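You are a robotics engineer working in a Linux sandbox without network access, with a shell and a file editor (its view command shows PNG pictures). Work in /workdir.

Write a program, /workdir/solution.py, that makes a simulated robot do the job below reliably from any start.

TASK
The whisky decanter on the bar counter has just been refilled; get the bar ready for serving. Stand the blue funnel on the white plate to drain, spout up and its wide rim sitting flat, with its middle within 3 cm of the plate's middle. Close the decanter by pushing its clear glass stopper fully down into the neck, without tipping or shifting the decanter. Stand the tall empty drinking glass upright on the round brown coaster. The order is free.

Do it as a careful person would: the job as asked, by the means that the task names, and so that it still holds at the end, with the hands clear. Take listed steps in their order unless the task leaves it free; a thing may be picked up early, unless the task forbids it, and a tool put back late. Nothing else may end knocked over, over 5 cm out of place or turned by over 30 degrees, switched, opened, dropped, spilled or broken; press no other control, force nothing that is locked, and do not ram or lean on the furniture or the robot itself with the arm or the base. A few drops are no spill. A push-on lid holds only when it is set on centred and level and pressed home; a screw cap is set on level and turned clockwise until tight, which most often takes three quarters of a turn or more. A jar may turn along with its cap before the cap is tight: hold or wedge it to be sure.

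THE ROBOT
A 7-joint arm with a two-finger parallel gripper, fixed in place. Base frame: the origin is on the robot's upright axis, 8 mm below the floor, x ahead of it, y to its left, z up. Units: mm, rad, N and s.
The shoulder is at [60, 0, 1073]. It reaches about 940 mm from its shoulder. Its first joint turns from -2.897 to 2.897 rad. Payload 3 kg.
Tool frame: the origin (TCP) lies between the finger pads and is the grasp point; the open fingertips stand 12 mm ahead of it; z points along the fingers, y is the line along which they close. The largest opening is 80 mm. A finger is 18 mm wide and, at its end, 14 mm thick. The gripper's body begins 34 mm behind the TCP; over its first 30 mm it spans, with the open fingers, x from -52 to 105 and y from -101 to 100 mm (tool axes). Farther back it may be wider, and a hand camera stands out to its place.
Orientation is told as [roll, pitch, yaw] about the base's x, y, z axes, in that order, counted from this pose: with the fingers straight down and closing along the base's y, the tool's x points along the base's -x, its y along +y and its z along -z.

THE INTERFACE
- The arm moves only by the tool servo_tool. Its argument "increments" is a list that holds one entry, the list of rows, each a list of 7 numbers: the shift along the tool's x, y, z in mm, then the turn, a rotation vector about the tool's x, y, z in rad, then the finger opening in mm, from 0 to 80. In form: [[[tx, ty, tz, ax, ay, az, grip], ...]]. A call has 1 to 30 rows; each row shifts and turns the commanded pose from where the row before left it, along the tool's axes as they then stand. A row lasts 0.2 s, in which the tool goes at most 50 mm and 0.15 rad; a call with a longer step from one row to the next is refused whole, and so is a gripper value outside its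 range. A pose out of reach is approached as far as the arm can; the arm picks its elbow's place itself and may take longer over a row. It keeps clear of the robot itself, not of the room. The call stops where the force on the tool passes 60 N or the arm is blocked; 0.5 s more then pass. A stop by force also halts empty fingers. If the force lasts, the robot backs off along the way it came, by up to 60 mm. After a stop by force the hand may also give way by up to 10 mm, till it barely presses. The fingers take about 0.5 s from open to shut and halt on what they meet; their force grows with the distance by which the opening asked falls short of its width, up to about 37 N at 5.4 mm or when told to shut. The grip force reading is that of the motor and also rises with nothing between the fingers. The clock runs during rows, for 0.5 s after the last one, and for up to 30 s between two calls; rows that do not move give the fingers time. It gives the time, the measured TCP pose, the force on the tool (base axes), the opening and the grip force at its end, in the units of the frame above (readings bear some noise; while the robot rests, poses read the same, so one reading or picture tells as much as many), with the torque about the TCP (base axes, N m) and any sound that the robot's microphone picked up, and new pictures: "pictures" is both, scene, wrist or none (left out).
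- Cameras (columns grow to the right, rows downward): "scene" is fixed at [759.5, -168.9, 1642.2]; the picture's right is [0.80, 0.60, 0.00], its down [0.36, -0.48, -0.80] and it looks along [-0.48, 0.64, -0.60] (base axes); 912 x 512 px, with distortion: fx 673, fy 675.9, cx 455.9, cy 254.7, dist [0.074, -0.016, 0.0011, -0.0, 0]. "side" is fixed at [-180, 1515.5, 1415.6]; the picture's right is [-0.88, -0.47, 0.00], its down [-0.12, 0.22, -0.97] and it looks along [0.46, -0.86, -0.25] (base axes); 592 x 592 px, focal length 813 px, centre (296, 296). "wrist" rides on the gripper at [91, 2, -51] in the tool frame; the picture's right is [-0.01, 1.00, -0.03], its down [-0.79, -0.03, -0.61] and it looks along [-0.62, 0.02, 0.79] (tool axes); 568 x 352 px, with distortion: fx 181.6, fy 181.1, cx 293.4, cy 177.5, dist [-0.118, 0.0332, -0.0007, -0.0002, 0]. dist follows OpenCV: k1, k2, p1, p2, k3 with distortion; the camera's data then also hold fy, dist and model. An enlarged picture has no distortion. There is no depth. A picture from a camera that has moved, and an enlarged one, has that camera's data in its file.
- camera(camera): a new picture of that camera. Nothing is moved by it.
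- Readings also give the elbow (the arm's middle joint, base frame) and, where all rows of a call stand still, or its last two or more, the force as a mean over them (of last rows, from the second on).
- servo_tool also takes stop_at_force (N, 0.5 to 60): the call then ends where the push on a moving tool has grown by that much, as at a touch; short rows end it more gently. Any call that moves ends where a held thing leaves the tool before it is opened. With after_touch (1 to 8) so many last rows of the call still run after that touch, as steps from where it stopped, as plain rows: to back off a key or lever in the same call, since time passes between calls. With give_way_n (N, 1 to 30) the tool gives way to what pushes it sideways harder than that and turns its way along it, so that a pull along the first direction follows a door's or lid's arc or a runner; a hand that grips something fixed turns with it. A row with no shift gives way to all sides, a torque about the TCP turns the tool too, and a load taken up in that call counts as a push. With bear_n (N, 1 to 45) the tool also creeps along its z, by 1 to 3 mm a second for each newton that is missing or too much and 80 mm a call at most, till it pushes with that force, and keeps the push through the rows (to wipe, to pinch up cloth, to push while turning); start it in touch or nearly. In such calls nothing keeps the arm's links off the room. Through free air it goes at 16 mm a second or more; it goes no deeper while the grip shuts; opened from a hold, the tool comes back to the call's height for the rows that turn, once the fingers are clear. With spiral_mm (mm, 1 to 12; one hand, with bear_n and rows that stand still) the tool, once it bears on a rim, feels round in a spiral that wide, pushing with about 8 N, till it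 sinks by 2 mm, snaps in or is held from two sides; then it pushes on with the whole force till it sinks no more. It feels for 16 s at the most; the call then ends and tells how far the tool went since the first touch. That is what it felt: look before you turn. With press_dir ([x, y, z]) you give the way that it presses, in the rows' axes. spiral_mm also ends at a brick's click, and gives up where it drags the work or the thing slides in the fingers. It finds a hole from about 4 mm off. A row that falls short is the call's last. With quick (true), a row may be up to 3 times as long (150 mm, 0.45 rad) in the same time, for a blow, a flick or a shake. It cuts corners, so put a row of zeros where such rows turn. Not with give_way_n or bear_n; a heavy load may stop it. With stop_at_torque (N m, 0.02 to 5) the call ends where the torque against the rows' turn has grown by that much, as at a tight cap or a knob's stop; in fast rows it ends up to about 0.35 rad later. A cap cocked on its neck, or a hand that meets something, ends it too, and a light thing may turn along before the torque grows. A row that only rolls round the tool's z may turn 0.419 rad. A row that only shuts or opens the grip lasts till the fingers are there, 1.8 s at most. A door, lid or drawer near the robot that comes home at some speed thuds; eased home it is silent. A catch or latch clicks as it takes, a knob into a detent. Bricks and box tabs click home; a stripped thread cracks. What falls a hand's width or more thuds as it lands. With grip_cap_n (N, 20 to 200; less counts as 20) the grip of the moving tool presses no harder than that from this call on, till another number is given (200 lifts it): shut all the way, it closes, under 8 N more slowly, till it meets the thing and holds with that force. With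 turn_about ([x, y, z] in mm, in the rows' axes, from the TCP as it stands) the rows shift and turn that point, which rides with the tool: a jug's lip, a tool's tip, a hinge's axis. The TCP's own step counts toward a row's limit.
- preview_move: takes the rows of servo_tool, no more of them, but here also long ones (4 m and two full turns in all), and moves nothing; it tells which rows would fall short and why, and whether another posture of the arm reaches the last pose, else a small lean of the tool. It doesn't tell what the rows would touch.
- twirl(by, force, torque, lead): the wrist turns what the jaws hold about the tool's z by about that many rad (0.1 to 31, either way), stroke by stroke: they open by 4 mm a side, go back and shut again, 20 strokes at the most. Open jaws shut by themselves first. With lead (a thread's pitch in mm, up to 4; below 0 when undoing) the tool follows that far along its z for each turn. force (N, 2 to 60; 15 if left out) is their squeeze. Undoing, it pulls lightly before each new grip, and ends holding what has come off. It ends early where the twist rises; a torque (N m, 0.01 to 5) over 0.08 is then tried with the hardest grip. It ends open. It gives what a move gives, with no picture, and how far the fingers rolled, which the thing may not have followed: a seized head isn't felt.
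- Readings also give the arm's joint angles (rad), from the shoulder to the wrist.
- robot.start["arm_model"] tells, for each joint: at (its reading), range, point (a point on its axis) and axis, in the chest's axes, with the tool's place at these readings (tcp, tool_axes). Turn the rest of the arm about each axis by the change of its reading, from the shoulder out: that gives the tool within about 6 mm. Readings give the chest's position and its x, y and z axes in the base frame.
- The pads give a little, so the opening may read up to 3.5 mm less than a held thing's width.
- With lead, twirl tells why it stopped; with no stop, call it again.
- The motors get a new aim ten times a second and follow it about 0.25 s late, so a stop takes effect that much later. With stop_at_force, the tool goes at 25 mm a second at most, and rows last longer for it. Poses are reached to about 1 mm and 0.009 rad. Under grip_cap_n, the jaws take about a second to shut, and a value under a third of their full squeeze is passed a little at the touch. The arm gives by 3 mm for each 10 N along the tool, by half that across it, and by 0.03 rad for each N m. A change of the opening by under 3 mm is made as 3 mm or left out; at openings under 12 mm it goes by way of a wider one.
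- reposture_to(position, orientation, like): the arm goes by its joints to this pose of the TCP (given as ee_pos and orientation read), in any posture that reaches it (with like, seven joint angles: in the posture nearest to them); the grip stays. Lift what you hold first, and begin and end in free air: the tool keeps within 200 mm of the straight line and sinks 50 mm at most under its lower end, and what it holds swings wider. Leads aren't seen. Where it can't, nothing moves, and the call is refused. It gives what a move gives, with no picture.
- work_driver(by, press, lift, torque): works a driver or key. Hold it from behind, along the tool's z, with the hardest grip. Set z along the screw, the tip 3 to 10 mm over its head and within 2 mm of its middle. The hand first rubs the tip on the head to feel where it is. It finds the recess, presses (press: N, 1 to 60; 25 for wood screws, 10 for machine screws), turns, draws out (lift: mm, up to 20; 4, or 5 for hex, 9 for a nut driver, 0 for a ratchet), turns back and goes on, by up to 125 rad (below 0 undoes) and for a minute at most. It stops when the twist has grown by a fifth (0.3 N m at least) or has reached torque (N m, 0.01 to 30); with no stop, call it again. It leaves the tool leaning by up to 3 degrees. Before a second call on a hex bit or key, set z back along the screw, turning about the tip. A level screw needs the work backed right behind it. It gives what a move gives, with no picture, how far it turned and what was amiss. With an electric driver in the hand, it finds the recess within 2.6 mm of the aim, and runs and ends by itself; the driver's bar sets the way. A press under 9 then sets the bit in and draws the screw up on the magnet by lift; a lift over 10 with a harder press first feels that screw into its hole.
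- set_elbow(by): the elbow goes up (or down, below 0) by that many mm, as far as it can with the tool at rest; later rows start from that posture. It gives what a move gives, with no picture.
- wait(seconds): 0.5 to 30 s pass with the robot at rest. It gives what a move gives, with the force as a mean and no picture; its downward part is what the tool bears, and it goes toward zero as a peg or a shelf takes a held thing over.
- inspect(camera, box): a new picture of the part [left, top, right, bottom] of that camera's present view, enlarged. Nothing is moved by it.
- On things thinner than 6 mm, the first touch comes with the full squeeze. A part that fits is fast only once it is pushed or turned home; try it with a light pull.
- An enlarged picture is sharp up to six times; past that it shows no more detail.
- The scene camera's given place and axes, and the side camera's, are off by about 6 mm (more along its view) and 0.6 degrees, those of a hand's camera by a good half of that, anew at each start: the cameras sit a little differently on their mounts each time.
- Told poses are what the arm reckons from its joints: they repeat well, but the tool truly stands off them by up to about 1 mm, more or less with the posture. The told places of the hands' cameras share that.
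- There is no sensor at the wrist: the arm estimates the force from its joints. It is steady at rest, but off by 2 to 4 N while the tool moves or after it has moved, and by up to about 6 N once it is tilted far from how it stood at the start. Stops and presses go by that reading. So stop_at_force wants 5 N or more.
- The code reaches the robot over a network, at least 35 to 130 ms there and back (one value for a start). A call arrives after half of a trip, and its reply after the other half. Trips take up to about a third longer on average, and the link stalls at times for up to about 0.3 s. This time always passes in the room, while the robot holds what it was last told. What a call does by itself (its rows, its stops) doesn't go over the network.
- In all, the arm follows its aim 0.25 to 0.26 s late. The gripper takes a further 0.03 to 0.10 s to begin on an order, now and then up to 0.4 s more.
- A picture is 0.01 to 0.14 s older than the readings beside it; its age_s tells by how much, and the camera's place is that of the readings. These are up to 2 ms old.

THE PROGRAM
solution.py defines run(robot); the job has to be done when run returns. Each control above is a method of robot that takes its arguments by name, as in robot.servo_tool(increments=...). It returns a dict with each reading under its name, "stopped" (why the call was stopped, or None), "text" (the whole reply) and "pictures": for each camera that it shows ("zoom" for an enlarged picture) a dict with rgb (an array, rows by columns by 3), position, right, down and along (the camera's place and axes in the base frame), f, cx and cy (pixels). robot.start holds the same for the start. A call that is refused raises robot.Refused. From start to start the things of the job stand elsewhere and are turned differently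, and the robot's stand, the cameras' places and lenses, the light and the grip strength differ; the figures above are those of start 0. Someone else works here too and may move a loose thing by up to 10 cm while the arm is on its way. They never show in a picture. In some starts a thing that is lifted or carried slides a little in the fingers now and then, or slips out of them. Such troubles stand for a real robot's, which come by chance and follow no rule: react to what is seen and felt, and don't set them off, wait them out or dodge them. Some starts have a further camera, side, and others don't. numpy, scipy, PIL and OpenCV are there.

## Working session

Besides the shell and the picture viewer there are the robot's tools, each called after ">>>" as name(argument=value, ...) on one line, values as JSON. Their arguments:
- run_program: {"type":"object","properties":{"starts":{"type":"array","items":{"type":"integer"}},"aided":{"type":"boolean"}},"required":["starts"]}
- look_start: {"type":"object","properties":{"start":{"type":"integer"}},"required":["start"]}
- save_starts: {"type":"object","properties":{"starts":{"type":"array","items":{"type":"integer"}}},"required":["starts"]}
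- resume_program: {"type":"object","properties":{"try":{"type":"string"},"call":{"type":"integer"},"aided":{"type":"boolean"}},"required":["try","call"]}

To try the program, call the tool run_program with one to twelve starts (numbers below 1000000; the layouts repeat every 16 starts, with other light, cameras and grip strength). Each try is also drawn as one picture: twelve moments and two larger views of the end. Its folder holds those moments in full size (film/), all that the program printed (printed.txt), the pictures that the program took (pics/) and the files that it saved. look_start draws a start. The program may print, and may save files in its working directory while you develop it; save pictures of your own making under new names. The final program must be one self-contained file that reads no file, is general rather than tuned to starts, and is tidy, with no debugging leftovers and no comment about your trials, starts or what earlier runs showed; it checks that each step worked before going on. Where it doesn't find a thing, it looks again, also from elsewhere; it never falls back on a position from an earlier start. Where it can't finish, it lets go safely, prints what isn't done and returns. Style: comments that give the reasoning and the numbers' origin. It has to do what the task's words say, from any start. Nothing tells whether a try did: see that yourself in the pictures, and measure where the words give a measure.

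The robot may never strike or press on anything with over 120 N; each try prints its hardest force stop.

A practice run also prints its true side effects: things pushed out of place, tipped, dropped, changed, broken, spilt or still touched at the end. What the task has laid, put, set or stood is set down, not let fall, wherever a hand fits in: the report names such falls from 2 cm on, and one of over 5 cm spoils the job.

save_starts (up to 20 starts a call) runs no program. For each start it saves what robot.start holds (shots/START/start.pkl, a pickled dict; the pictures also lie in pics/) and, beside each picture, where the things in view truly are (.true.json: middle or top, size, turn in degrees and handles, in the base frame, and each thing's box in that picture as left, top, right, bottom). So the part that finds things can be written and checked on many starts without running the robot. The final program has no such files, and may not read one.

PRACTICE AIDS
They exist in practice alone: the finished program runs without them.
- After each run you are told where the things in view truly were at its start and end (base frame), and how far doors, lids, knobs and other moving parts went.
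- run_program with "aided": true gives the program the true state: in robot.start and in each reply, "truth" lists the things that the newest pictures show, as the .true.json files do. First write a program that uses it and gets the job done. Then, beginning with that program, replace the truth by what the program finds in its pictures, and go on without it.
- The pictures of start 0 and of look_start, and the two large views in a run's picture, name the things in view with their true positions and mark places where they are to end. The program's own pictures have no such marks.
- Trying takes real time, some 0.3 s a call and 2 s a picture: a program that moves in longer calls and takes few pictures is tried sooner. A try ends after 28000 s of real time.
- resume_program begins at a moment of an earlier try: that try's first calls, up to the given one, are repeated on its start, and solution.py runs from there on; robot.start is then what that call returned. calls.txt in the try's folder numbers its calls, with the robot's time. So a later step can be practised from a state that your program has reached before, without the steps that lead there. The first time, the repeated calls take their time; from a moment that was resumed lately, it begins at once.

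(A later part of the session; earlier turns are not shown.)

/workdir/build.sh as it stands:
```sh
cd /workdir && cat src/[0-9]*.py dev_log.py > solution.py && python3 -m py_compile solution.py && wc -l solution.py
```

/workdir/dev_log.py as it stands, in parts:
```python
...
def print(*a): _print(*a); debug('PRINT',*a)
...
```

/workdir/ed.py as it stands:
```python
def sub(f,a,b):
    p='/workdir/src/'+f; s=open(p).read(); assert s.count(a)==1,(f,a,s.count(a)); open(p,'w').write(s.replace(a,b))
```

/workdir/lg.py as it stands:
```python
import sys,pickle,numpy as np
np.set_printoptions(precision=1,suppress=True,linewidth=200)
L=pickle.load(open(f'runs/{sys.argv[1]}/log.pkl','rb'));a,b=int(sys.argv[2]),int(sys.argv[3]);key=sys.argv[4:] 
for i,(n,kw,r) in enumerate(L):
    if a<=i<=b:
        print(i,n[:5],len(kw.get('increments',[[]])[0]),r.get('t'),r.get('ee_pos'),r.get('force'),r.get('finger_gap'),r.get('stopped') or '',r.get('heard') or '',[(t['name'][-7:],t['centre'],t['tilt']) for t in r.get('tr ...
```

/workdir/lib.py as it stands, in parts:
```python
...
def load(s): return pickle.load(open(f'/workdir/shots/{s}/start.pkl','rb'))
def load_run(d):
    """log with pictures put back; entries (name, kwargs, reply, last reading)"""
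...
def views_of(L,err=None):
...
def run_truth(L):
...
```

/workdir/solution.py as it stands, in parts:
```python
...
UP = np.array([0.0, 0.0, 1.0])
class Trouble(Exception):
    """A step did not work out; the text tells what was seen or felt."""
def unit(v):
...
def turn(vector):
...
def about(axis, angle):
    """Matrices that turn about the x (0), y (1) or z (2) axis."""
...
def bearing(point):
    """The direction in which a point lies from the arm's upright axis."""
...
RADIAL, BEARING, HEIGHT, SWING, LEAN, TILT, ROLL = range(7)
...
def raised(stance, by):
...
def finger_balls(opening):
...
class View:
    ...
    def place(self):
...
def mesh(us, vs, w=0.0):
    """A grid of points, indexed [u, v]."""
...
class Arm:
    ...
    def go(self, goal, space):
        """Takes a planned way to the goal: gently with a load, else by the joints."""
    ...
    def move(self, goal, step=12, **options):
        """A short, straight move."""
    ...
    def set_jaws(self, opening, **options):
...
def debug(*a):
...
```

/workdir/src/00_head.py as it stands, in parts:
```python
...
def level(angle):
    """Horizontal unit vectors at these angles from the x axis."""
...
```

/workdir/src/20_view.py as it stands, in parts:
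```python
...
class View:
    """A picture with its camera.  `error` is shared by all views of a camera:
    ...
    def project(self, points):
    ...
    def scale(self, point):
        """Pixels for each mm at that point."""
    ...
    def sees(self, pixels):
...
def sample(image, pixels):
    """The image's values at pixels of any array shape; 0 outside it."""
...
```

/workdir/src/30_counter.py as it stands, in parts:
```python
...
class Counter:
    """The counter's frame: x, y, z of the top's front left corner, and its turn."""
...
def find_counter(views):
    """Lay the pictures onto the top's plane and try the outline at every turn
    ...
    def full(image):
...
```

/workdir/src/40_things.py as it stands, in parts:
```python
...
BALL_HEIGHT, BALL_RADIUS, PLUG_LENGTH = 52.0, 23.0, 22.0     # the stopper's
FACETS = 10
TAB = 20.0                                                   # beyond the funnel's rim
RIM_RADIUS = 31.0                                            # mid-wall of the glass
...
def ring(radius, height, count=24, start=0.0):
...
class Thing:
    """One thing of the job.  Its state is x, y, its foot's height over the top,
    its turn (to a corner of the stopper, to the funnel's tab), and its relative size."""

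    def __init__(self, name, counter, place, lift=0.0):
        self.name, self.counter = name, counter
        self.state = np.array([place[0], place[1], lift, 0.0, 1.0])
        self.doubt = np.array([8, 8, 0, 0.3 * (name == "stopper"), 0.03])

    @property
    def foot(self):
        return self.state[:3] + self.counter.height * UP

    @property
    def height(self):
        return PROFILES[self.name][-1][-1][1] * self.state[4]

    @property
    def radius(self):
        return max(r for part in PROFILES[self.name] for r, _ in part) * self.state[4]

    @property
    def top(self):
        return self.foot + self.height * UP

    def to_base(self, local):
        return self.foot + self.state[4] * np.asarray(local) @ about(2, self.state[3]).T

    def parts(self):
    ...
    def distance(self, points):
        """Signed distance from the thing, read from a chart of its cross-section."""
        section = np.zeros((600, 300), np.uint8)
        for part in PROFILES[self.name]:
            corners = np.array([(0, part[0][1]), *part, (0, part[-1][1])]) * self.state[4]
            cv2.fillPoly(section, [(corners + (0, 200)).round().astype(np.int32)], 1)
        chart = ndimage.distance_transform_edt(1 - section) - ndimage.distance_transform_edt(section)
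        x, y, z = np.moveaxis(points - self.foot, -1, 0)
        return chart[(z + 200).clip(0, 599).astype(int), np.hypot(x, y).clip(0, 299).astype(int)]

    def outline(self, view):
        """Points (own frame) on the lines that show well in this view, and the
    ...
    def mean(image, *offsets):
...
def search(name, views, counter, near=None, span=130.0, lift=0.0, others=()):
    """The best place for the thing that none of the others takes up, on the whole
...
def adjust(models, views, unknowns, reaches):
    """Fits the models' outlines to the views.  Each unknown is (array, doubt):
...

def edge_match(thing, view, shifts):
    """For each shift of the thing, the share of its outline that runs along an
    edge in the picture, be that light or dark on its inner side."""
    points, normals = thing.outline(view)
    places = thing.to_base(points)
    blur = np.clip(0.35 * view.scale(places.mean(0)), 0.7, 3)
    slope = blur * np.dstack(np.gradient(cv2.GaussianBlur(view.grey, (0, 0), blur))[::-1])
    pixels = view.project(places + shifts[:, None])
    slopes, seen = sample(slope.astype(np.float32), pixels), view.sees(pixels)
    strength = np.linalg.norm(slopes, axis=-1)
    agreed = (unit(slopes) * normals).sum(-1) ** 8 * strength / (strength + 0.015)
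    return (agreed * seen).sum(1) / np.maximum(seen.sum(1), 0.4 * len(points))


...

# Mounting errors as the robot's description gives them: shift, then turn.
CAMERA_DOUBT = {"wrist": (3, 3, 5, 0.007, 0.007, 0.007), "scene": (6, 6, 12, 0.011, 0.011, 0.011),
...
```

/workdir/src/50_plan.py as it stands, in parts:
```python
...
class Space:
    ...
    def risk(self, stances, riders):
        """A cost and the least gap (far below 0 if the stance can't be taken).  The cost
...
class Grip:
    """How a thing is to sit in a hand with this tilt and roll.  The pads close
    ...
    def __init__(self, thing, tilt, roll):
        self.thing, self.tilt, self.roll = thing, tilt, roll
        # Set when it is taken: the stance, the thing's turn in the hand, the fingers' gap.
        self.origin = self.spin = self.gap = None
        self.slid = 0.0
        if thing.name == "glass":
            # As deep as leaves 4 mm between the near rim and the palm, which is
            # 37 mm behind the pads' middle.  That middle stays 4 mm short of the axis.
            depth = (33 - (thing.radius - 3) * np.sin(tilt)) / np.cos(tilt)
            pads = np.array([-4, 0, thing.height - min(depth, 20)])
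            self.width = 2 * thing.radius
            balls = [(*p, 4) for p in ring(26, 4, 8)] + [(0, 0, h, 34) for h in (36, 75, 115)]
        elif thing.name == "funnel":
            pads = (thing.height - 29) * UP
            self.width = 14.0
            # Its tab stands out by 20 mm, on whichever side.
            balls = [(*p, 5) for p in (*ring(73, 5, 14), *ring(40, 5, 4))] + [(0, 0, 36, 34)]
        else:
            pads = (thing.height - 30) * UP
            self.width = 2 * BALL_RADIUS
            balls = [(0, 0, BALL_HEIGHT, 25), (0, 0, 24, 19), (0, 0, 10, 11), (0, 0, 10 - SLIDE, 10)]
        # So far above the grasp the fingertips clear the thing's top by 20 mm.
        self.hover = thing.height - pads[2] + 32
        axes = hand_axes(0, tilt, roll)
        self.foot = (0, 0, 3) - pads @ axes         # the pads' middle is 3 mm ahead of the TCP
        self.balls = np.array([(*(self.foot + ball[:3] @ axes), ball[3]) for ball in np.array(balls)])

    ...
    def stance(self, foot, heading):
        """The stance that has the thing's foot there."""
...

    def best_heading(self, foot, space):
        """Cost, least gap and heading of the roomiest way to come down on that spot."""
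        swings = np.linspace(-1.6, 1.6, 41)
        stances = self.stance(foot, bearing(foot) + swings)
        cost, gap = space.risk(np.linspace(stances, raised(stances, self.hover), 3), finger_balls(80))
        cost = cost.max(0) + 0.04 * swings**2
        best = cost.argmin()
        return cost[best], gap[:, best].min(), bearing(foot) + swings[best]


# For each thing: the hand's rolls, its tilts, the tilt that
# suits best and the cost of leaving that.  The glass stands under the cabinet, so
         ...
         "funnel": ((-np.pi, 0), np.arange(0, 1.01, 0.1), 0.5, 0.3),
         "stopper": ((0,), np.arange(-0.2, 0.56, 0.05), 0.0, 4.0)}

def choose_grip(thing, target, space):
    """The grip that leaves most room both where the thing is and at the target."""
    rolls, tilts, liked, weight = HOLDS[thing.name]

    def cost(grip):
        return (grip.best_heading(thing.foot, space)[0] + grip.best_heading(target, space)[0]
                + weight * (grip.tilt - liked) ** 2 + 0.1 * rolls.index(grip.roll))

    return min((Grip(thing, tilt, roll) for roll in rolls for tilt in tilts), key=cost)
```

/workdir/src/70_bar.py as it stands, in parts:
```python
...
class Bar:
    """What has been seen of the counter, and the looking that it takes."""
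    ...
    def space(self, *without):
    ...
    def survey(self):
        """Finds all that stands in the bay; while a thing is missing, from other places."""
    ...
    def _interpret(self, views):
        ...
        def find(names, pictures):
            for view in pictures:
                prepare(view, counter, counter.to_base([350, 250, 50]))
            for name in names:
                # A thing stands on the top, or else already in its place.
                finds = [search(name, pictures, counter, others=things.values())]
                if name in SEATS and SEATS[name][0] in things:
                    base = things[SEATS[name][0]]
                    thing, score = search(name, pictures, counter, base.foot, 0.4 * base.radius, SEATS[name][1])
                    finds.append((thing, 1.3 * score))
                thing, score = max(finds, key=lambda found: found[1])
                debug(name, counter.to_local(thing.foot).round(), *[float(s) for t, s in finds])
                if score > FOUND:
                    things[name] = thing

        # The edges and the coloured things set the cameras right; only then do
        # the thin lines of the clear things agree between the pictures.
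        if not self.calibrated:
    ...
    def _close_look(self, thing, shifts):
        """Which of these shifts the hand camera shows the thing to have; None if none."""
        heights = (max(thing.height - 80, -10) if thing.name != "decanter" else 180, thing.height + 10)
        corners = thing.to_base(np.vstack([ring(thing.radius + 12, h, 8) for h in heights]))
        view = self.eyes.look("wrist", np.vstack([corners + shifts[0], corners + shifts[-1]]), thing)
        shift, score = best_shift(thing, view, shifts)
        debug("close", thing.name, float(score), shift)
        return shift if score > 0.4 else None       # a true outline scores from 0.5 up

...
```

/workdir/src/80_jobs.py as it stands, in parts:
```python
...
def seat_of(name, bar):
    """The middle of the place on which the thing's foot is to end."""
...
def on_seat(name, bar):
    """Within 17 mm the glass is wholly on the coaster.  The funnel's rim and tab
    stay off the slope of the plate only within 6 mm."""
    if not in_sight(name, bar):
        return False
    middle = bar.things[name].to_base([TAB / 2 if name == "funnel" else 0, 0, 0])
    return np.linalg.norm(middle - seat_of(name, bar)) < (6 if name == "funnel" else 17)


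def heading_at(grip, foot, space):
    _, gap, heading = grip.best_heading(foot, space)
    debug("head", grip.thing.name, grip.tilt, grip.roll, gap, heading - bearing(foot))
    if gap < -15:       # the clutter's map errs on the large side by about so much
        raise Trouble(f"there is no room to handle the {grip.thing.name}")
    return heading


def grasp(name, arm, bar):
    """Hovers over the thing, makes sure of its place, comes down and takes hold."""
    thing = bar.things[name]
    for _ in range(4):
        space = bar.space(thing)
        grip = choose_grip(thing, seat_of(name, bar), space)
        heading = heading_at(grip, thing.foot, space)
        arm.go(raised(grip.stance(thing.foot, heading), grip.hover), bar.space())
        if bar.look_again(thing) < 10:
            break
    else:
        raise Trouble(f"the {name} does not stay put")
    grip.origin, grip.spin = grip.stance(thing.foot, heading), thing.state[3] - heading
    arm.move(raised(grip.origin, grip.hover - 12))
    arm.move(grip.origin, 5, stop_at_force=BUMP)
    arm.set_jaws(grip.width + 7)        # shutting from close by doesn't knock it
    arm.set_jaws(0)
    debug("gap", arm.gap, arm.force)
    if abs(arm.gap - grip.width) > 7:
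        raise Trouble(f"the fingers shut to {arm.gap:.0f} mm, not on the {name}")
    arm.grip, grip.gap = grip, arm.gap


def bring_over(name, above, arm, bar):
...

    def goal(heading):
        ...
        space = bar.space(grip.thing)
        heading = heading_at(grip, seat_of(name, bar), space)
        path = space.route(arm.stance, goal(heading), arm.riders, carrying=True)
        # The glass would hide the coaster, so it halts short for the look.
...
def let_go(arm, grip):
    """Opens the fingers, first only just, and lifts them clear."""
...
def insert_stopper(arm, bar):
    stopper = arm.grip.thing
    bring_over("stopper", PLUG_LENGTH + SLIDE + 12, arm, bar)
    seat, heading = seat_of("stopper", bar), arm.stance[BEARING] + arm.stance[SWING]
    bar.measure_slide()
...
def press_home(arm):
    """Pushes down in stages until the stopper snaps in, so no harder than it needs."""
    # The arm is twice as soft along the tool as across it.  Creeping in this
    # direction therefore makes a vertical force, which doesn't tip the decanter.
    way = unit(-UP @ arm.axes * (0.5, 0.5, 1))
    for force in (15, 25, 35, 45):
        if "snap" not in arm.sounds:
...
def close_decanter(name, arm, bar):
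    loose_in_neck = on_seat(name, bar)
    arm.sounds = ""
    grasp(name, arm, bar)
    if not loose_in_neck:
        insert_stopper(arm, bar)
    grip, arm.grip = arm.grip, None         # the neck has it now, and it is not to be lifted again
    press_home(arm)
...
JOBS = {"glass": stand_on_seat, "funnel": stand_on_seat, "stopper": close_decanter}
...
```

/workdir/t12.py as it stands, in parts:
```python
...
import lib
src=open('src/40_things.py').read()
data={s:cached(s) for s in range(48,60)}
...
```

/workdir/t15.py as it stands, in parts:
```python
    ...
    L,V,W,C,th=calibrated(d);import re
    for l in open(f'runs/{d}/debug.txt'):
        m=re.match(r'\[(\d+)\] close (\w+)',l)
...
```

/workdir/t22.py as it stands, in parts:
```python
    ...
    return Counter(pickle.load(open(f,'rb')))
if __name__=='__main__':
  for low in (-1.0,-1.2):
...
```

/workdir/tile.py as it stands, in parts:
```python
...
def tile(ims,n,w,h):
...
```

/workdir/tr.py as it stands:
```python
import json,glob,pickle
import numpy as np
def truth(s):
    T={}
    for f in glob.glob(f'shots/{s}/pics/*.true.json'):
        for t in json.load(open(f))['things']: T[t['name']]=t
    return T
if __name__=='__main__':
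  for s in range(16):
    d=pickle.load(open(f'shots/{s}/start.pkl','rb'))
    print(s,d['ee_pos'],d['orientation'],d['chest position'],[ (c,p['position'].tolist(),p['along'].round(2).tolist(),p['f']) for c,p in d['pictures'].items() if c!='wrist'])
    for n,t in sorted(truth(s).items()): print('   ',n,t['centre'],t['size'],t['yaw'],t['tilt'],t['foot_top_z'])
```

```bash
cd /workdir && cp -r src src_013 && python3 - <<'E'
from ed import sub
sub('80_jobs.py','''    # The arm is twice as soft along the tool as across it.  Creeping in this
    # direction therefore makes a vertical force, which doesn't tip the decanter.
    way = unit(-UP @ arm.axes * (0.5, 0.5, 1))
''','''    way = -UP @ arm.axes        # plumb, however the hand leans, or the decanter would tip
''')
sub('80_jobs.py','np.linalg.norm(middle - seat_of(name, bar))','np.linalg.norm((middle - seat_of(name, bar))[:2])')
# --- leaning things
sub('40_things.py','''FACETS = 10
''','''FACETS = 10                                                  # round the stopper
LYING = 1.36        # a toppled stopper rests on ball and collar, its axis so far from upright
''')
sub('40_things.py','''    its turn (to a corner of the stopper, to the funnel's tab), and its relative size."""''','''    its turn (to a corner of the stopper, to the funnel's tab) and its relative size.
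    Two more entries, a level rotation vector, lay a toppled stopper over about the
    middle of its ball; its foot then counts as lying plumb under that."""''')
sub('40_things.py','''lift, 0.0, 1.0])
        self.doubt = np.array([8, 8, 0, 0.3 * (name == "stopper"), 0.03])
''','''lift, 0.0, 1.0, 0.0, 0.0])
        self.doubt = np.array([8, 8, 0, 0.3 * (name == "stopper"), 0.03, *[0.15 * (lift < 0)] * 2])
''')
sub('40_things.py','''    @property
    def top(self):
        return self.foot + self.height * UP

    def to_base(self, local):
        return self.foot + self.state[4] * np.asarray(local) @ about(2, self.state[3]).T
''','''    @property
    def lean(self):
        """How far it leans, and toward where."""
        return np.hypot(*self.state[5:]), np.arctan2(-self.state[5], self.state[6])

    @property
    def axes(self):
        return turn([*self.state[5:], 0]) @ about(2, self.state[3])

    def to_base(self, local):
        return self.foot + self.state[4] * (BALL_HEIGHT * UP + (local - BALL_HEIGHT * UP) @ self.axes.T)
''')
sub('40_things.py','np.moveaxis(points - self.foot, -1, 0)','np.moveaxis((points - self.to_base([0, 0, 0])) @ self.axes, -1, 0)')
sub('40_things.py','''# Mounting errors as''','''def lay_over(stopper, views):
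    """Turns a toppled stopper to the side toward which the pictures show it to lie."""
    shifts = mesh((-2, 0, 2), (-2, 0, 2)).reshape(-1, 3)

    def match(lean):
        stopper.state[5:] = lean
        return sum(edge_match(stopper, view, shifts) for view in views).max()

    stopper.state[5:] = max(ring(LYING, 0, 48)[:, :2], key=match)


# Mounting errors as''')
sub('70_bar.py','''                # A thing stands on the top, or else already in its place.
''','''                # A thing stands on the top, or else already in its place, or has toppled.
''')
sub('70_bar.py','''                thing, score = max(finds''','''                if name == "stopper":
                    finds.append(search(name, pictures, counter, lift=BALL_RADIUS - BALL_HEIGHT,
                                        others=things.values()))
                thing, score = max(finds''')
sub('70_bar.py','''                    things[name] = thing
''','''                    things[name] = thing
                    if thing.state[2] < 0:
                        lay_over(thing, wrist)
''')
sub('50_plan.py','''            pads = (thing.height - 30) * UP
''','''            # Standing, it is taken so deep that the palm backs it up if it slides in the push.
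            pads = (BALL_HEIGHT * thing.state[4] if thing.lean[0] else thing.height - 30) * UP
''')
s=open('src/50_plan.py').read()
a=s.index('    def best_heading');b=s.index('# For each thing: the hand')
s=s[:a]+'''    def best_heading(self, foot, space, swings=np.linspace(-1.6, 1.6, 41)):
        """Cost, least gap and heading of the roomiest way to come down on that spot."""
        stances = self.stance(foot, bearing(foot) + swings)
        cost, gap = space.risk(np.linspace(stances, raised(stances, self.hover), 3), finger_balls(80))
        cost = cost.max(0) + 0.04 * swings**2
        best = cost.argmin()
        return cost[best], gap[:, best].min(), bearing(foot) + swings[best]

    def for_taking(self):
        """The grip as it is at the thing.  A toppled one is taken with the hand
        laid over along with it, so that both come upright together."""
        return Grip(self.thing, self.tilt - self.thing.lean[0], self.roll)

    def best_taking(self, space):
        """Like best_heading, at the thing."""
        lean, toward = self.thing.lean
        if not lean:
            return self.best_heading(self.thing.foot, space)
        swings = toward - bearing(self.thing.foot) + 2 * np.pi * np.arange(-1, 2)
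        return self.for_taking().best_heading(self.thing.foot, space, swings)


'''+s[b:]
open('src/50_plan.py','w').write(s)
sub('50_plan.py','''0.05), 0.0, 4.0)}''','''0.05), 0.0, 4.0),
         "toppled": ((0, -np.pi), np.arange(0.55, 1.7, 0.05), 0.8, 0.3)}''')
sub('50_plan.py','HOLDS[thing.name]','HOLDS["toppled" if thing.lean[0] else thing.name]')
sub('50_plan.py','grip.best_heading(thing.foot, space)[0] + ','grip.best_taking(space)[0] + ')
sub('80_jobs.py','''def heading_at(grip, foot, space):
    _, gap, heading = grip.best_heading(foot, space)
    debug("head", grip.thing.name, grip.tilt, grip.roll, gap, heading - bearing(foot))
    if gap < -15:       # the clutter's map errs on the large side by about so much
        raise Trouble(f"there is no room to handle the {grip.thing.name}")
    return heading
''','''def check_room(gap, name):
    if gap < -15:       # the clutter's map errs on the large side by about so much
        raise Trouble(f"there is no room for the hand at the {name}")
''')
sub('80_jobs.py','''        heading = heading_at(grip, thing.foot, space)
        arm.go(raised(grip.stance(''','''        _, gap, heading = grip.best_taking(space)
        debug("head", name, grip.tilt, grip.roll, gap, heading - bearing(thing.foot), *thing.lean)
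        check_room(gap, name)
        arm.go(raised(grip.for_taking().stance(''')
sub('80_jobs.py','grip.spin = grip.stance(','grip.spin = grip.for_taking().stance(')
sub('80_jobs.py','''        heading = heading_at(grip, seat_of(name, bar), space)
''','''        _, gap, heading = grip.best_heading(seat_of(name, bar), space)
        debug("head", name, grip.tilt, grip.roll, gap, heading - bearing(base.foot))
        check_room(gap, base.name)
''')
sub('80_jobs.py','''    stopper = arm.grip.thing
    bring''','''    stopper = arm.grip.thing
    stopper.state[5:] = 0       # however it lay, it is upright by the time it arrives
    bring''')
sub('80_jobs.py','''    loose_in_neck = on_seat(name, bar)
    arm.sounds = ""
    grasp(name, arm, bar)
    if not loose_in_neck:
        insert_stopper(arm, bar)
''','''    loose_in_neck, toppled = on_seat(name, bar), bar.things[name].lean[0] > 0
    arm.sounds = ""
    grasp(name, arm, bar)
    if not loose_in_neck:
        insert_stopper(arm, bar)
    if toppled:                 # the hand lies too flat to push
        let_go(arm, arm.grip)
        grasp(name, arm, bar)
''')
E
grep -n '\.top\b' src/*.py; cat > dev_topple.py <<'E'

# ---- practice only: topple the stopper, then do its job alone
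_serve=serve
def serve(arm,bar):
    for k in('glass','funnel'): JOBS.pop(k,None)
    bar.survey(); grasp('stopper',arm,bar); g=arm.grip
    a=float(arm.robot.start['ee_pos'][0])*7.3%6.283; debug('topple',a)
    s=raised(arm.stance,2); s[TILT]+=0.27*np.cos(a); s[LEAN]+=0.27*np.sin(a); arm.move(s,6)
    arm.set_jaws(80); arm.move(raised(g.origin,60)); arm.robot.wait(seconds=5)
    return _serve(arm,bar)
E
sh build.sh && cat dev_topple.py >> solution.py
```

```text
1588 solution.py
```

>>> run_program(starts=[83,85,88,76], aided=true)

```text
start 83: the program ran to its end; ended at 334 s after 205 calls; force stops 0; side effects: decanter/cap tipped; picture: runs/014_start83/film.png
truly, at the start (base frame, mm): funnel middle [410.0, 299.0, 976.0], turned -24.0 degrees; side plate middle [237.0, 559.0, 923.0], turned 32.0 degrees; crystal decanter middle [498.0, 171.0, 1017.0], turned -140.0 degrees; highball glass middle [487.0, 546.0, 986.0], turned 135.0 degrees; coaster middle [344.0, 742.0, 917.0], turned -161.0 degrees
truly, at the end (base frame, mm): funnel middle [410.0, 299.0, 976.0], turned -24.0 degrees; side plate middle [237.0, 559.0, 923.0], turned 32.0 degrees; crystal decanter middle [498.0, 171.0, 1017.0], turned -140.0 degrees; highball glass middle [487.0, 546.0, 986.0], turned 135.0 degrees; coaster middle [344.0, 742.0, 917.0], turned -161.0 degrees; decanter stopper middle [495.0, 171.0, 1138.0], turned -79.0 degrees; wine cork middle [675.0, 436.0, 935.0], turned -51.0 degrees
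truly, parts that move: left bar cabinet drawer slides from 0 (shut) to 408 (open) mm: 0 at the start, 0 to 0 on the way, 0 at the end; middle bar cabinet drawer slides from 0 (shut) to 334 (open) mm: 0 at the start, 0 to 0 on the way, 0 at the end
Looking again, because there is no room for the hand at the stopper.
Looking again, because there is no room for the hand at the stopper.
Looking again, because the stopper is no longer where it was.
Not found: stopper
Not done: the stopper is not in its place at the decanter.

start 85: the program ran to its end; ended at 240 s after 126 calls; force stops 0; side effects: none; picture: runs/014_start85/film.png
truly, at the start (base frame, mm): funnel middle [429.0, 331.0, 981.0], turned 174.0 degrees; side plate middle [227.0, 430.0, 928.0], turned 41.0 degrees; crystal decanter middle [501.0, 148.0, 1022.0], turned -23.0 degrees; highball glass middle [496.0, 490.0, 991.0], turned 166.0 degrees; coaster middle [326.0, 725.0, 922.0], turned 79.0 degrees; whisky tumbler middle [511.0, 528.0, 1455.0], turned -45.0 degrees; whisky tumbler middle [602.0, 454.0, 1455.0], turned -36.0 degrees
truly, at the end (base frame, mm): funnel middle [429.0, 331.0, 981.0], turned 174.0 degrees; side plate middle [227.0, 430.0, 928.0], turned 41.0 degrees; crystal decanter middle [501.0, 147.0, 1022.0], turned -23.0 degrees; highball glass middle [496.0, 490.0, 991.0], turned 166.0 degrees; coaster middle [326.0, 725.0, 922.0], turned 79.0 degrees; decanter stopper middle [501.0, 147.0, 1141.0], turned -114.0 degrees; whisky tumbler middle [602.0, 454.0, 1455.0], turned -36.0 degrees
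truly, parts that move: middle bar cabinet drawer slides from 0 (shut) to 334 (open) mm: 0 at the start, 0 to 0 on the way, 0 at the end; left bar cabinet drawer slides from 0 (shut) to 408 (open) mm: 0 at the start, 0 to 0 on the way, 0 at the end
The bar is ready.

start 88: the program ran to its end; ended at 255 s after 156 calls; force stops 0; side effects: decanter/cap tipped; picture: runs/014_start88/film.png
truly, at the start (base frame, mm): funnel middle [246.0, 412.0, 979.0], turned 141.0 degrees; side plate middle [69.0, 667.0, 926.0], turned -48.0 degrees; crystal decanter middle [389.0, 294.0, 1020.0], turned -180.0 degrees; highball glass middle [407.0, 610.0, 989.0], turned 143.0 degrees; coaster middle [393.0, 815.0, 920.0], turned 69.0 degrees
truly, at the end (base frame, mm): funnel middle [246.0, 412.0, 979.0], turned 141.0 degrees; side plate middle [69.0, 667.0, 926.0], turned -48.0 degrees; crystal decanter middle [389.0, 294.0, 1020.0], turned -180.0 degrees; highball glass middle [407.0, 610.0, 989.0], turned 143.0 degrees; coaster middle [393.0, 815.0, 920.0], turned 69.0 degrees; whisky tumbler middle [482.0, 587.0, 1453.0], turned -41.0 degrees
truly, parts that move: middle bar cabinet drawer slides from 0 (shut) to 334 (open) mm: 59.1 at the start, 59.1 to 59.1 on the way, 59.1 at the end; left bar cabinet drawer slides from 0 (shut) to 408 (open) mm: 0 at the start, 0 to 0 on the way, 0 at the end
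Looking again, because there is no room for the hand at the stopper.
Looking again, because there is no room for the hand at the stopper.
Looking again, because there is no room for the hand at the stopper.
Looking again, because there is no room for the hand at the stopper.
Not done: the stopper is not in its place at the decanter.

start 76: the program ran to its end; ended at 327 s after 187 calls; force stops 0; side effects: decanter/cap tipped; picture: runs/014_start76/film.png
truly, at the start (base frame, mm): funnel middle [514.0, 135.0, 985.0], turned 114.0 degrees; side plate middle [588.0, 384.0, 933.0], turned -146.0 degrees; crystal decanter middle [533.0, -53.0, 1027.0], turned 65.0 degrees; highball glass middle [740.0, 183.0, 996.0], turned 86.0 degrees; coaster middle [864.0, 290.0, 926.0], turned -170.0 degrees
truly, at the end (base frame, mm): funnel middle [514.0, 135.0, 985.0], turned 114.0 degrees; side plate middle [588.0, 384.0, 933.0], turned -146.0 degrees; crystal decanter middle [525.0, -60.0, 1027.0], turned 66.0 degrees; highball glass middle [740.0, 183.0, 996.0], turned 86.0 degrees; coaster middle [864.0, 290.0, 926.0], turned -170.0 degrees; decanter stopper middle [605.0, -268.0, 944.0], turned 132.0 degrees; olives jar middle [734.0, -105.0, 979.0], turned -110.0 degrees
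truly, parts that move: left bar cabinet drawer slides from 0 (shut) to 408 (open) mm: 0 at the start, 0 to 0 on the way, 0 at the end; middle bar cabinet drawer slides from 0 (shut) to 334 (open) mm: 60.3 at the start, 60.3 to 60.3 on the way, 60.3 at the end
Looking again, because the stopper slipped out of the fingers.
Looking again, because the arm fell short: stopped in row 15: the force on the tool changed by as much as was asked; the commanded pose now lies on the row's line, as far along as the tool got.
Looking again, because the arm fell short: stopped in row 14: the force on the tool changed by as much as was asked; the commanded pose now lies on the row's line, as far along as the tool got.
Looking again, because the arm fell short: stopped in row 15: the force on the tool changed by as much as was asked; the commanded pose now lies on the row's line, as far along as the tool got.
Not done: the stopper is not in its place at the decanter.
```

```bash
cd /workdir && cat > st.py <<'E'
import sys,glob,pickle,re,numpy as np
for d in sorted(glob.glob(f'runs/{sys.argv[1]}*')):
    L=pickle.load(open(d+'/log.pkl','rb'));print('==',d[5:]);on=False;last=None
    for l in open(d+'/debug.txt'):
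        on|='topple' in l
        if on and re.search('stopper|touch|press|topple|close dec',l):
            i=int(l[1:l.index(']')]);T=[t for n,kw,r in L[:i+1] for t in r.get('truth') or [] if t['name']=='decanter stopper'][-1];s=str([int(x) for x in T['centre']])+' t%s'%T['tilt']
            print(re.sub(r'\s+',' ',l)[:90].replace('PRINT Looking again, because','!!'),'|',s if s!=last else '');last=s
E
python3 st.py 014
```

```text
== 014_start76
[33] topple 1.89  | [683, -2, 961] t0
[60] stopper [730. 181. -29.] 0.22 0.16 0.61  | [630, -211, 945] t78
[60] head stopper 0.85 0 -8.33 -2.60 1.40 -2.97  | 
[63] close stopper 0.42 [ 0. -0.5 0. ]  | 
[68] head stopper 0.85 0 28.92 0.00  | [630, -211, 984] t78
[70] !! the stopper slipped out of the fingers.  | [613, -261, 947] t90
[92] stopper [786. 170. -29.] 0.25 0.12 0.59  | [617, -257, 945] t78
[92] head stopper 0.80 0 18.09 2.83 1.36 2.37  | 
[94] close stopper 0.26 [1. 1.5 0. ]  | 
[97] wide stopper 0.63 [0. 3. 0.]  | 
[98] close stopper 0.46 [ 0. -1.5 0. ]  | 
[123] stopper [787. 168. -29.] 0.22 0.13 0.59  | [614, -261, 944] t78
[123] head stopper 0.80 0 24.52 2.79 1.40 2.33  | 
[125] close stopper 0.24 [1.5 0.5 0. ]  | 
[128] wide stopper 0.55 [0. 0. 0.]  | 
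[129] close stopper 0.49 [0. 0.5 0. ]  | 
[155] stopper [789. 164. -29.] 0.22 0.08 0.62  | [610, -264, 944] t78
[155] head stopper 0.85 0 27.44 2.81 1.41 2.34  | 
[157] close stopper 0.26 [-1. 1. 0.]  | 
[160] wide stopper 0.61 [0. 1. 0.]  | 
[161] close stopper 0.45 [ 0. -0.5 0. ]  | 
[187] stopper [794. 160. -29.] 0.22 0.14 0.56  | [605, -268, 944] t78
[187] PRINT Not done: the stopper is not in its place at the decanter.  | 
== 014_start83
[33] topple 0.53  | [576, 370, 951] t0
[59] stopper [586. 158. -29.] 0.26 0.11 0.40  | [549, 256, 946] t131
[59] head stopper 1.20 0 -22.87 -1.57 1.31 -1.06  | 
[59] !! there is no room for the hand at the stopper.  | 
[82] stopper [586. 158. -29.] 0.26 0.10 0.41  | 
[82] head stopper 1.25 0 -20.90 -1.53 1.31 -1.03  | 
[82] !! there is no room for the hand at the stopper.  | 
[105] stopper [586. 158. -29.] 0.26 0.10 0.40  | 
[105] head stopper 0.95 0 13.76 1.55 1.38 2.05  | 
[109] close stopper 0.27 [-1.5 -2.5 0. ]  | 
[112] wide stopper 0.50 [-1.9 -5.1 0. ]  | 
[113] close stopper 0.58 [1. 0.5 0. ]  | 
[118] head stopper 0.95 0 27.78 0.00  | [545, 254, 984] t131
[124] close decanter 0.53 [2.5 1.5 0. ]  | [486, 171, 1192] t55
[126] close stopper 0.23 [ 0.5 -1.4 -1. ]  | [486, 171, 1192] t56
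[129] touch [ 1.3 -0.6 -5.2] 48.40  | [488, 171, 1141] t56
[132] head stopper -0.00 0 19.58 -0.48 0.00 -0.00  | [495, 171, 1138] t70
[136] close stopper 0.43 [ 8.5 -3. 0. ]  | 
[139] wide stopper 0.40 [-4.9 -3.1 0. ]  | 
[140] close stopper 0.36 [8. 0.5 0. ]  | 
[140] !! the stopper is no longer where it was.  | 
[163] stopper [612. 52. 185.] 0.14 0.26 0.17  | 
[183] stopper [635. 62. 185.] 0.13 0.18 0.16  | 
[205] stopper [636. 69. 185.] 0.14 0.18 0.14  | 
[205] PRINT Not found: stopper  | 
[205] PRINT Not done: the stopper is not in its place at the decanter.  | 
== 014_start85
[35] topple 4.09  | [604, 323, 956] t0
[61] stopper [583. 366. -29.] 0.19 0.11 0.46  | [726, 363, 940] t78
[61] head stopper 1.20 0 28.70 1.05 1.36 1.56  | 
[64] close stopper 0.41 [-2. 1. 0.]  | 
[69] head stopper 1.20 0 29.55 1.60  | [727, 363, 980] t79
[75] close decanter 0.41 [ 0. -2. 0.]  | [503, 146, 1189] t1
[77] close stopper 0.48 [0.5 0.2 0.5]  | [502, 144, 1188] t1
[81] close stopper 0.55 [-0.5 -0.2 0.5]  | [503, 144, 1151] t1
[81] touch [ 0.4 -0.3 8.4] 46.90  | 
[85] touch [-0.5 2.2 -0. ] 46.90  | [502, 147, 1142] t1
[88] head stopper -0.00 0 25.07 0.40 0.00 -0.00  | [502, 147, 1142] t0
[94] close stopper 0.56 [-1. -2. 0.]  | 
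[99] press 15 [ 501.6 147.3 1155.2] [ 0.6 -0.7 14.9] 47.60  | [502, 147, 1142] t1
[100] press 25 [ 501.1 147. 1154. ] [-1. -1.6 25.2] 47.60 snap  | [501, 147, 1141] t1
[126] stopper [552. 42. 185.] 0.14 0.54 0.16  | 
== 014_start88
[35] topple 3.03  | [472, 458, 954] t0
[61] stopper [419. 347. -29.] 0.22 0.13 0.53  | [473, 610, 938] t78
[61] head stopper 0.60 0 -17.81 -2.55 1.35 -1.59  | 
[61] !! there is no room for the hand at the stopper.  | 
[85] stopper [419. 347. -29.] 0.21 0.12 0.51  | 
[85] head stopper 0.55 0 -18.97 -2.56 1.34 -1.59  | 
[85] !! there is no room for the hand at the stopper.  | 
[108] stopper [419. 347. -29.] 0.22 0.12 0.52  | 
[108] head stopper 0.60 0 -18.30 -2.56 1.36 -1.59  | 
[108] !! there is no room for the hand at the stopper.  | 
[132] stopper [419. 346. -29.] 0.20 0.13 0.50  | 
[132] head stopper 0.55 0 -19.17 -2.57 1.31 -1.60  | 
[132] !! there is no room for the hand at the stopper.  | 
[156] stopper [419. 347. -29.] 0.21 0.12 0.52  | 
[156] PRINT Not done: the stopper is not in its place at the decanter.  | 
```

```bash
cd /workdir && python3 lg.py 014_start76 60 71 stopper crystal | sed 's/stopped in row \([0-9]*\).*\(got\|one\)/STOP\1/'; python3 lg.py 014_start76 99 101 stopper | sed 's/stopped in row \([0-9]*\).*\(got\|one\)/STOP\1/';python3 lg.py 014_start76 33 38 stopper; cat > t24.py <<'E'
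from lib import *
d=sys.argv[1];L=load_run('runs/'+d);V,err=views_of(L);ims=[]
for c in map(int,sys.argv[2:]):
    for v in V:
        if v.call==c: im=v.rgb[...,::-1].copy();cv2.putText(im,str(c),(5,40),0,1.4,(0,255,255),3);ims.append(im)
cv2.imwrite('v/a.png',tile(ims,3,400,300))
E
python3 t24.py 014_start76 63 94 95 96 97 98
```

```text
60 inspe 0 None None None None   [('ecanter', [525.0, -65.0, 1027.0], 0), ('stopper', [630.0, -211.0, 945.0], 78)]
61 repos 0 120.4 [598.1, -207.6, 1053.4] [1.5, 0.8, 0.6] 79.9   [('ecanter', [525.0, -65.0, 1027.0], 0), ('stopper', [630.0, -211.0, 945.0], 78)]
62 repos 0 122.2 [614.1, -213.2, 1004.3] [1.3, 0.2, 0.4] 79.9   [('ecanter', [525.0, -65.0, 1027.0], 0), ('stopper', [630.0, -211.0, 945.0], 78)]
63 inspe 0 None None None None   [('ecanter', [525.0, -65.0, 1027.0], 0), ('stopper', [630.0, -211.0, 945.0], 78)]
64 servo 3 123.7 [614.1, -213.6, 991.4] [0.7, -0.3, 0.3] 79.9   [('ecanter', [525.0, -65.0, 1027.0], 0), ('stopper', [630.0, -211.0, 945.0], 78)]
65 servo 15 127.4 [614.4, -213.2, 948.4] [0.2, 0.0, 0.7] 79.9   [('ecanter', [525.0, -63.0, 1027.0], 0), ('stopper', [630.0, -211.0, 945.0], 78)]
66 servo 3 128.8 [614.0, -213.3, 948.2] [0.5, -0.2, 0.7] 52.9   [('ecanter', [525.0, -60.0, 1027.0], 0), ('stopper', [630.0, -211.0, 945.0], 78)]
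67 servo 3 130.3 [614.1, -213.3, 948.2] [0.7, -0.2, 0.7] 47.3   [('ecanter', [525.0, -60.0, 1027.0], 0), ('stopper', [630.0, -211.0, 945.0], 78)]
68 servo 12 133.3 [614.0, -213.5, 987.5] [0.8, 0.3, -0.4] 47.3   [('ecanter', [525.0, -60.0, 1027.0], 0), ('stopper', [630.0, -211.0, 984.0], 78)]
69 servo 18 138.4 [609.0, -263.0, 988.8] [1.7, 0.3, -0.7] 47.3   [('ecanter', [525.0, -60.0, 1027.0], 0), ('stopper', [620.0, -253.0, 982.0], 69)]
70 servo 18 139.9 [607.1, -273.8, 989.4] [0.1, 1.6, 0.0] 1.6 STOP6  [('ecanter', [525.0, -60.0, 1027.0], 0), ('stopper', [613.0, -261.0, 947.0], 90)]
71 servo 15 143.6 [607.3, -273.7, 1039.5] [-0.1, 1.9, -0.5] 0.0   [('ecanter', [525.0, -60.0, 1027.0], 0), ('stopper', [617.0, -257.0, 945.0], 78)]
99 servo 3 186.3 [606.9, -266.0, 993.0] [0.7, 0.4, 1.2] 79.9   [('stopper', [617.0, -257.0, 945.0], 78)]
100 servo 16 189.9 [606.3, -265.0, 958.1] [1.2, 1.3, 2.3] 79.9 STOP15  [('stopper', [616.0, -258.0, 946.0], 68)]
101 servo 3 191.2 [606.2, -264.9, 958.4] [0.7, 0.4, 1.9] 79.9   [('stopper', [616.0, -258.0, 946.0], 68)]
33 servo 3 60.0 [682.6, -1.2, 972.0] [0.8, 0.8, 1.8] 48.1   [('stopper', [683.0, -2.0, 961.0], 0)]
34 servo 16 63.8 [682.4, -0.7, 974.0] [0.9, 0.4, -1.0] 48.1   [('stopper', [686.0, -1.0, 963.0], 16)]
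35 servo 3 65.3 [682.4, -0.7, 974.1] [1.0, 0.2, 0.1] 79.9   [('stopper', [641.0, -149.0, 945.0], 78)]
36 servo 12 68.3 [682.1, -1.4, 1032.2] [0.9, -0.5, -0.2] 79.9   [('stopper', [630.0, -211.0, 945.0], 78)]
37 wait 0 74.0 [682.1, -1.4, 1032.3] [0.8, -0.4, -0.2] 79.9   [('stopper', [630.0, -211.0, 945.0], 78)]
38 repos 0 76.7 [598.4, 142.4, 1078.1] [1.2, -0.7, 0.9] 79.9   [('stopper', [630.0, -211.0, 945.0], 78)]
```

View /workdir/v/a.png

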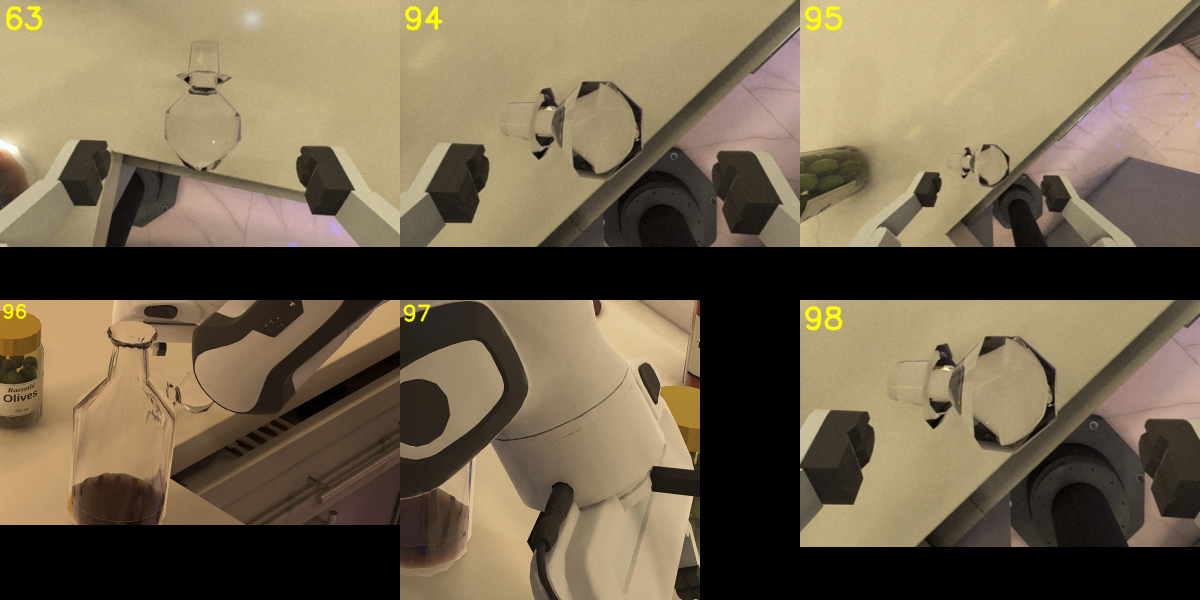

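```bash
cd /workdir && cat > t25.py <<'E'
from lib import *
import lib,os,types
lib.debug=lambda *a:None; lib.debug_things=lambda *a:None
def surveys(d):
    L=load_run('runs/'+d);V,err=views_of(L);ends=[int(l[1:l.index(']')]) for l in open(f'runs/{d}/debug.txt') if '] coaster [' in l]
    Z=[v for v in V if v.zoomed];n=6+len(L[0][2]['pictures'])
    b=Bar.__new__(Bar);b.counter=find_counter([v for v in V if not v.zoomed and v.camera!='side'][:4])[0];b.calibrated=False
    for e in ends:
        vs=[v for v in Z if v.call<=e][-n:];b._interpret(vs);b.calibrated=True
        yield e,b,vs,run_truth(L[:e+1])
if __name__=='__main__':
    out=[]
    for d,k in(('014_start76',4),('014_start83',3),('014_start85',2),('014_start88',3)):
        for j,(e,b,vs,T) in zip(range(k),surveys(d)):
            if j: out.append(pickle.loads(pickle.dumps((d,e,b.things['stopper'].state,b.counter.state,[v.__dict__ for v in vs],T['decanter stopper']))))
    pickle.dump(out,open('cache/lying.pkl','wb'))
E
python3 t25.py; cat > t26.py <<'E'
from lib import *
for d,e,st,cs,vd,T in pickle.load(open('cache/lying.pkl','rb')):
    V=[View.__new__(View) for v in vd];[v.__dict__.update(x) for v,x in zip(V,vd)];W=[v for v in V if v.camera=='wrist']
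    C=Counter(cs);s,_=search('stopper',V,C,np.array(T['centre']),30,-29);ball=s.foot+52*UP;dv=ball-T['centre']
    o=f"{d[4:]} {e} true {np.arctan2(dv[1],dv[0]):.2f} {np.radians(T['tilt']):.2f} |"
    cands=[(l,a) for l in(1.36,2.29) for a in np.arange(-24,24)/24*np.pi]
    def blob(c,VV,hs,sub):
        ax=np.sin(c[0])*level(c[1])+np.cos(c[0])*UP
        s.state[5:]=c[0]*level(c[1]+np.pi/2)[:2]
        P=s.to_base(np.vstack([ring(r,h,8) for r,h in hs]))
        return np.mean(np.sqrt([sample(v.lines,v.project(P)).mean() for v in VV]))
    def edges(c,VV):
        s.state[5:]=c[0]*level(c[1]+np.pi/2)[:2];tot=0
        for v in VV:
            p,n=s.outline(v);k=p[:,2]<33;p,n=p[k],n[k]
            if not len(p): continue
            pl=s.to_base(p)
            if not hasattr(v,'sl'): v.sl=(0.7*np.dstack(np.gradient(cv2.GaussianBlur(v.grey,(0,0),0.7))[::-1])).astype(np.float32)
            sl=sample(v.sl,v.project(pl+mesh((-2,0,2),(-2,0,2)).reshape(-1,1,3)));g=np.linalg.norm(sl,axis=-1)
            tot=tot+(((unit(sl)*n).sum(-1)**8-0.15)*g/(g+0.015)).sum(1)/100
        return np.max(tot)
    for nm,f in(('collar',lambda c:blob(c,V,[(17,23),(11,28),(10,15)],0)),('plug',lambda c:blob(c,V,[(17,23),(10,15),(9,3)],0)),('edge',lambda c:edges(c,V))):
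        sc=np.array([f(c) for c in cands]);b=cands[sc.argmax()];far=[x for x,c in zip(sc,cands) if c[0]!=b[0] or np.cos(c[1]-b[1])<0.7]
        o+=f" {nm} {b[1]:.2f} {b[0]} ({sc.max():.2f}/{max(far):.2f})"
    print(o)
E
python3 t26.py
```

```text
start76 60 true -3.06 1.36 | collar -2.88 1.36 (0.43/0.39) plug -3.14 1.36 (0.35/0.33) edge -3.01 1.36 (0.60/0.52)
start76 92 true -2.26 1.36 | collar -2.23 1.36 (0.39/0.31) plug -2.23 1.36 (0.31/0.31) edge -2.23 1.36 (0.45/0.38)
start76 123 true -2.41 1.36 | collar -2.36 1.36 (0.40/0.33) plug -2.36 1.36 (0.31/0.30) edge -2.36 1.36 (0.42/0.33)
start83 59 true 1.61 2.29 | collar 1.57 2.29 (0.42/0.37) plug 0.65 2.29 (0.34/0.33) edge 1.83 2.29 (0.74/0.39)
start83 82 true 1.60 2.29 | collar 1.70 2.29 (0.42/0.39) plug 0.65 2.29 (0.35/0.35) edge 1.83 2.29 (0.84/0.40)
start85 61 true 1.31 1.36 | collar 1.57 1.36 (0.57/0.47) plug 1.57 1.36 (0.46/0.37) edge 1.57 1.36 (1.46/0.23)
start88 61 true -1.72 1.36 | collar -1.44 1.36 (0.53/0.48) plug -1.57 1.36 (0.47/0.42) edge -1.57 1.36 (0.57/0.39)
start88 85 true -1.77 1.36 | collar -1.44 1.36 (0.53/0.46) plug -1.57 1.36 (0.46/0.42) edge -1.57 1.36 (0.54/0.39)
```

```bash
cd /workdir && python3 - <<'E'
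from ed import sub
sub('40_things.py','''LYING = 1.36        # a toppled stopper rests on ball and collar, its axis so far from upright
''','''# A toppled stopper rests on ball and collar, or on a slope of its ball's upper
# half.  By its profile, its axis is then so far from upright.
TOPPLED = (1.36, 2.29)
''')
s=open('src/40_things.py').read()
a=s.index('def edge_match');b=s.index('# Mounting errors as')
s=s[:a]+'''def edge_match(thing, view, shifts, below=np.inf):
    """For each shift of the thing, how many points of its outline (up to a height)
    run along an edge in the picture, light or dark, and how many could have."""
    points, normals = thing.outline(view)
    blur = np.clip(0.35 * view.scale(thing.to_base(points.mean(0))), 0.7, 3)
    slope = blur * np.dstack(np.gradient(cv2.GaussianBlur(view.grey, (0, 0), blur))[::-1])
    pixels = view.project(thing.to_base(points) + shifts[:, None])
    slopes, seen = sample(slope.astype(np.float32), pixels), view.sees(pixels) & (points[:, 2] < below)
    strength = np.linalg.norm(slopes, axis=-1)
    agreed = (unit(slopes) * normals).sum(-1) ** 8 * strength / (strength + 0.015)
    return (agreed * seen).sum(1), seen.sum(1)


def best_shift(thing, view, shifts):
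    """The shift that matches best, however the stopper's facets are turned, and the
    share of the outline that it matches.  A mere scrap of outline doesn't count in full."""
    scores = []
    for _ in range(5 if thing.name == "stopper" else 1):
        agreed, seen = edge_match(thing, view, shifts)
        scores.append(agreed / np.maximum(seen, 0.4 * len(thing.outline(view)[0])))
        thing.state[3] += (thing.name == "stopper") * 2 * np.pi / FACETS / 5
    return shifts[np.max(scores, 0).argmax()], np.max(scores)


def lay_over(stopper, views):
    """Lays a toppled stopper so that its plug and collar match the pictures."""
    shifts = mesh((-2, 0, 2), (-2, 0, 2)).reshape(-1, 3)

    def match(lean):
        stopper.state[5:] = lean
        agreed, seen = np.sum([edge_match(stopper, view, shifts, below=33) for view in views], 0)
        return (agreed - 0.08 * seen).max()         # so many agree by chance

    stopper.state[5:] = max(np.vstack([ring(lean, 0, 36) for lean in TOPPLED])[:, :2], key=match)


'''+s[b:]
open('src/40_things.py','w').write(s)
sub('70_bar.py','lay_over(thing, wrist)','lay_over(thing, pictures)')
sub('70_bar.py','score > 0.4 else None       # a true outline scores from 0.5 up','score > 0.33 else None      # about midway between chance and a faint outline')
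E
cat > t26.py <<'E'
from lib import *
for d,e,st,cs,vd,T in pickle.load(open('cache/lying.pkl','rb')):
    V=[View.__new__(View) for v in vd];[v.__dict__.update(x) for v,x in zip(V,vd)];W=[v for v in V if v.camera=='wrist']
    C=Counter(cs);s,_=search('stopper',V,C,np.array(T['centre']),30,-29);t=time.time();lay_over(s,V);t=time.time()-t;l0=np.array(s.lean);f0=s.foot
    adjust([s],W,[(s.state,s.doubt)],(5,3,2,2));dv=s.foot+52*UP-T['centre']
    print(f"{d[4:]} {e} true {np.radians(T['tilt']):.2f} {np.arctan2(dv[1],dv[0]):.2f} |",l0,np.array(s.lean),s.foot-f0,s.to_base([0,0,38])-T['centre'],round(t,1))
E
python3 t26.py
```

```text
start76 60 true 1.36 -3.01 | [ 1.36 -0.  ] [ 1.34 -0.01] [-2.69 -0.98  0.  ] [-28.54  -1.87  -2.28] 1.8
start76 92 true 1.36 -2.29 | [ 1.36 -0.  ] [1.28 0.04] [-0.46  0.3   0.  ] [-23.02 -11.27  -3.34] 1.8
start76 123 true 1.36 -2.38 | [ 1.36 -2.27] [ 1.37 -2.34] [ 0.08 -0.52  0.  ] [-0.23  0.4  -1.14] 1.9
start83 59 true 2.29 1.66 | [2.29 1.75] [2.31 1.74] [-0.68  3.89  0.  ] [ 0.8  -0.19 -2.27] 1.9
start83 82 true 2.29 1.73 | [2.29 1.75] [2.27 1.77] [-1.5   4.11  0.  ] [ 0.35  0.78 -2.65] 1.8
start85 61 true 1.36 1.43 | [1.36 1.57] [1.36 1.56] [-1.47  1.71  0.  ] [ 1.87  0.48 -0.39] 1.7
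start88 61 true 1.36 -1.66 | [ 1.36 -1.57] [ 1.35 -1.59] [ 0.33 -4.71  0.  ] [-1.23 -3.08  0.01] 1.6
start88 85 true 1.36 -1.70 | [ 1.36 -1.57] [ 1.34 -1.59] [ 0.26 -4.65  0.  ] [-1.82 -2.53  0.02] 1.6
```

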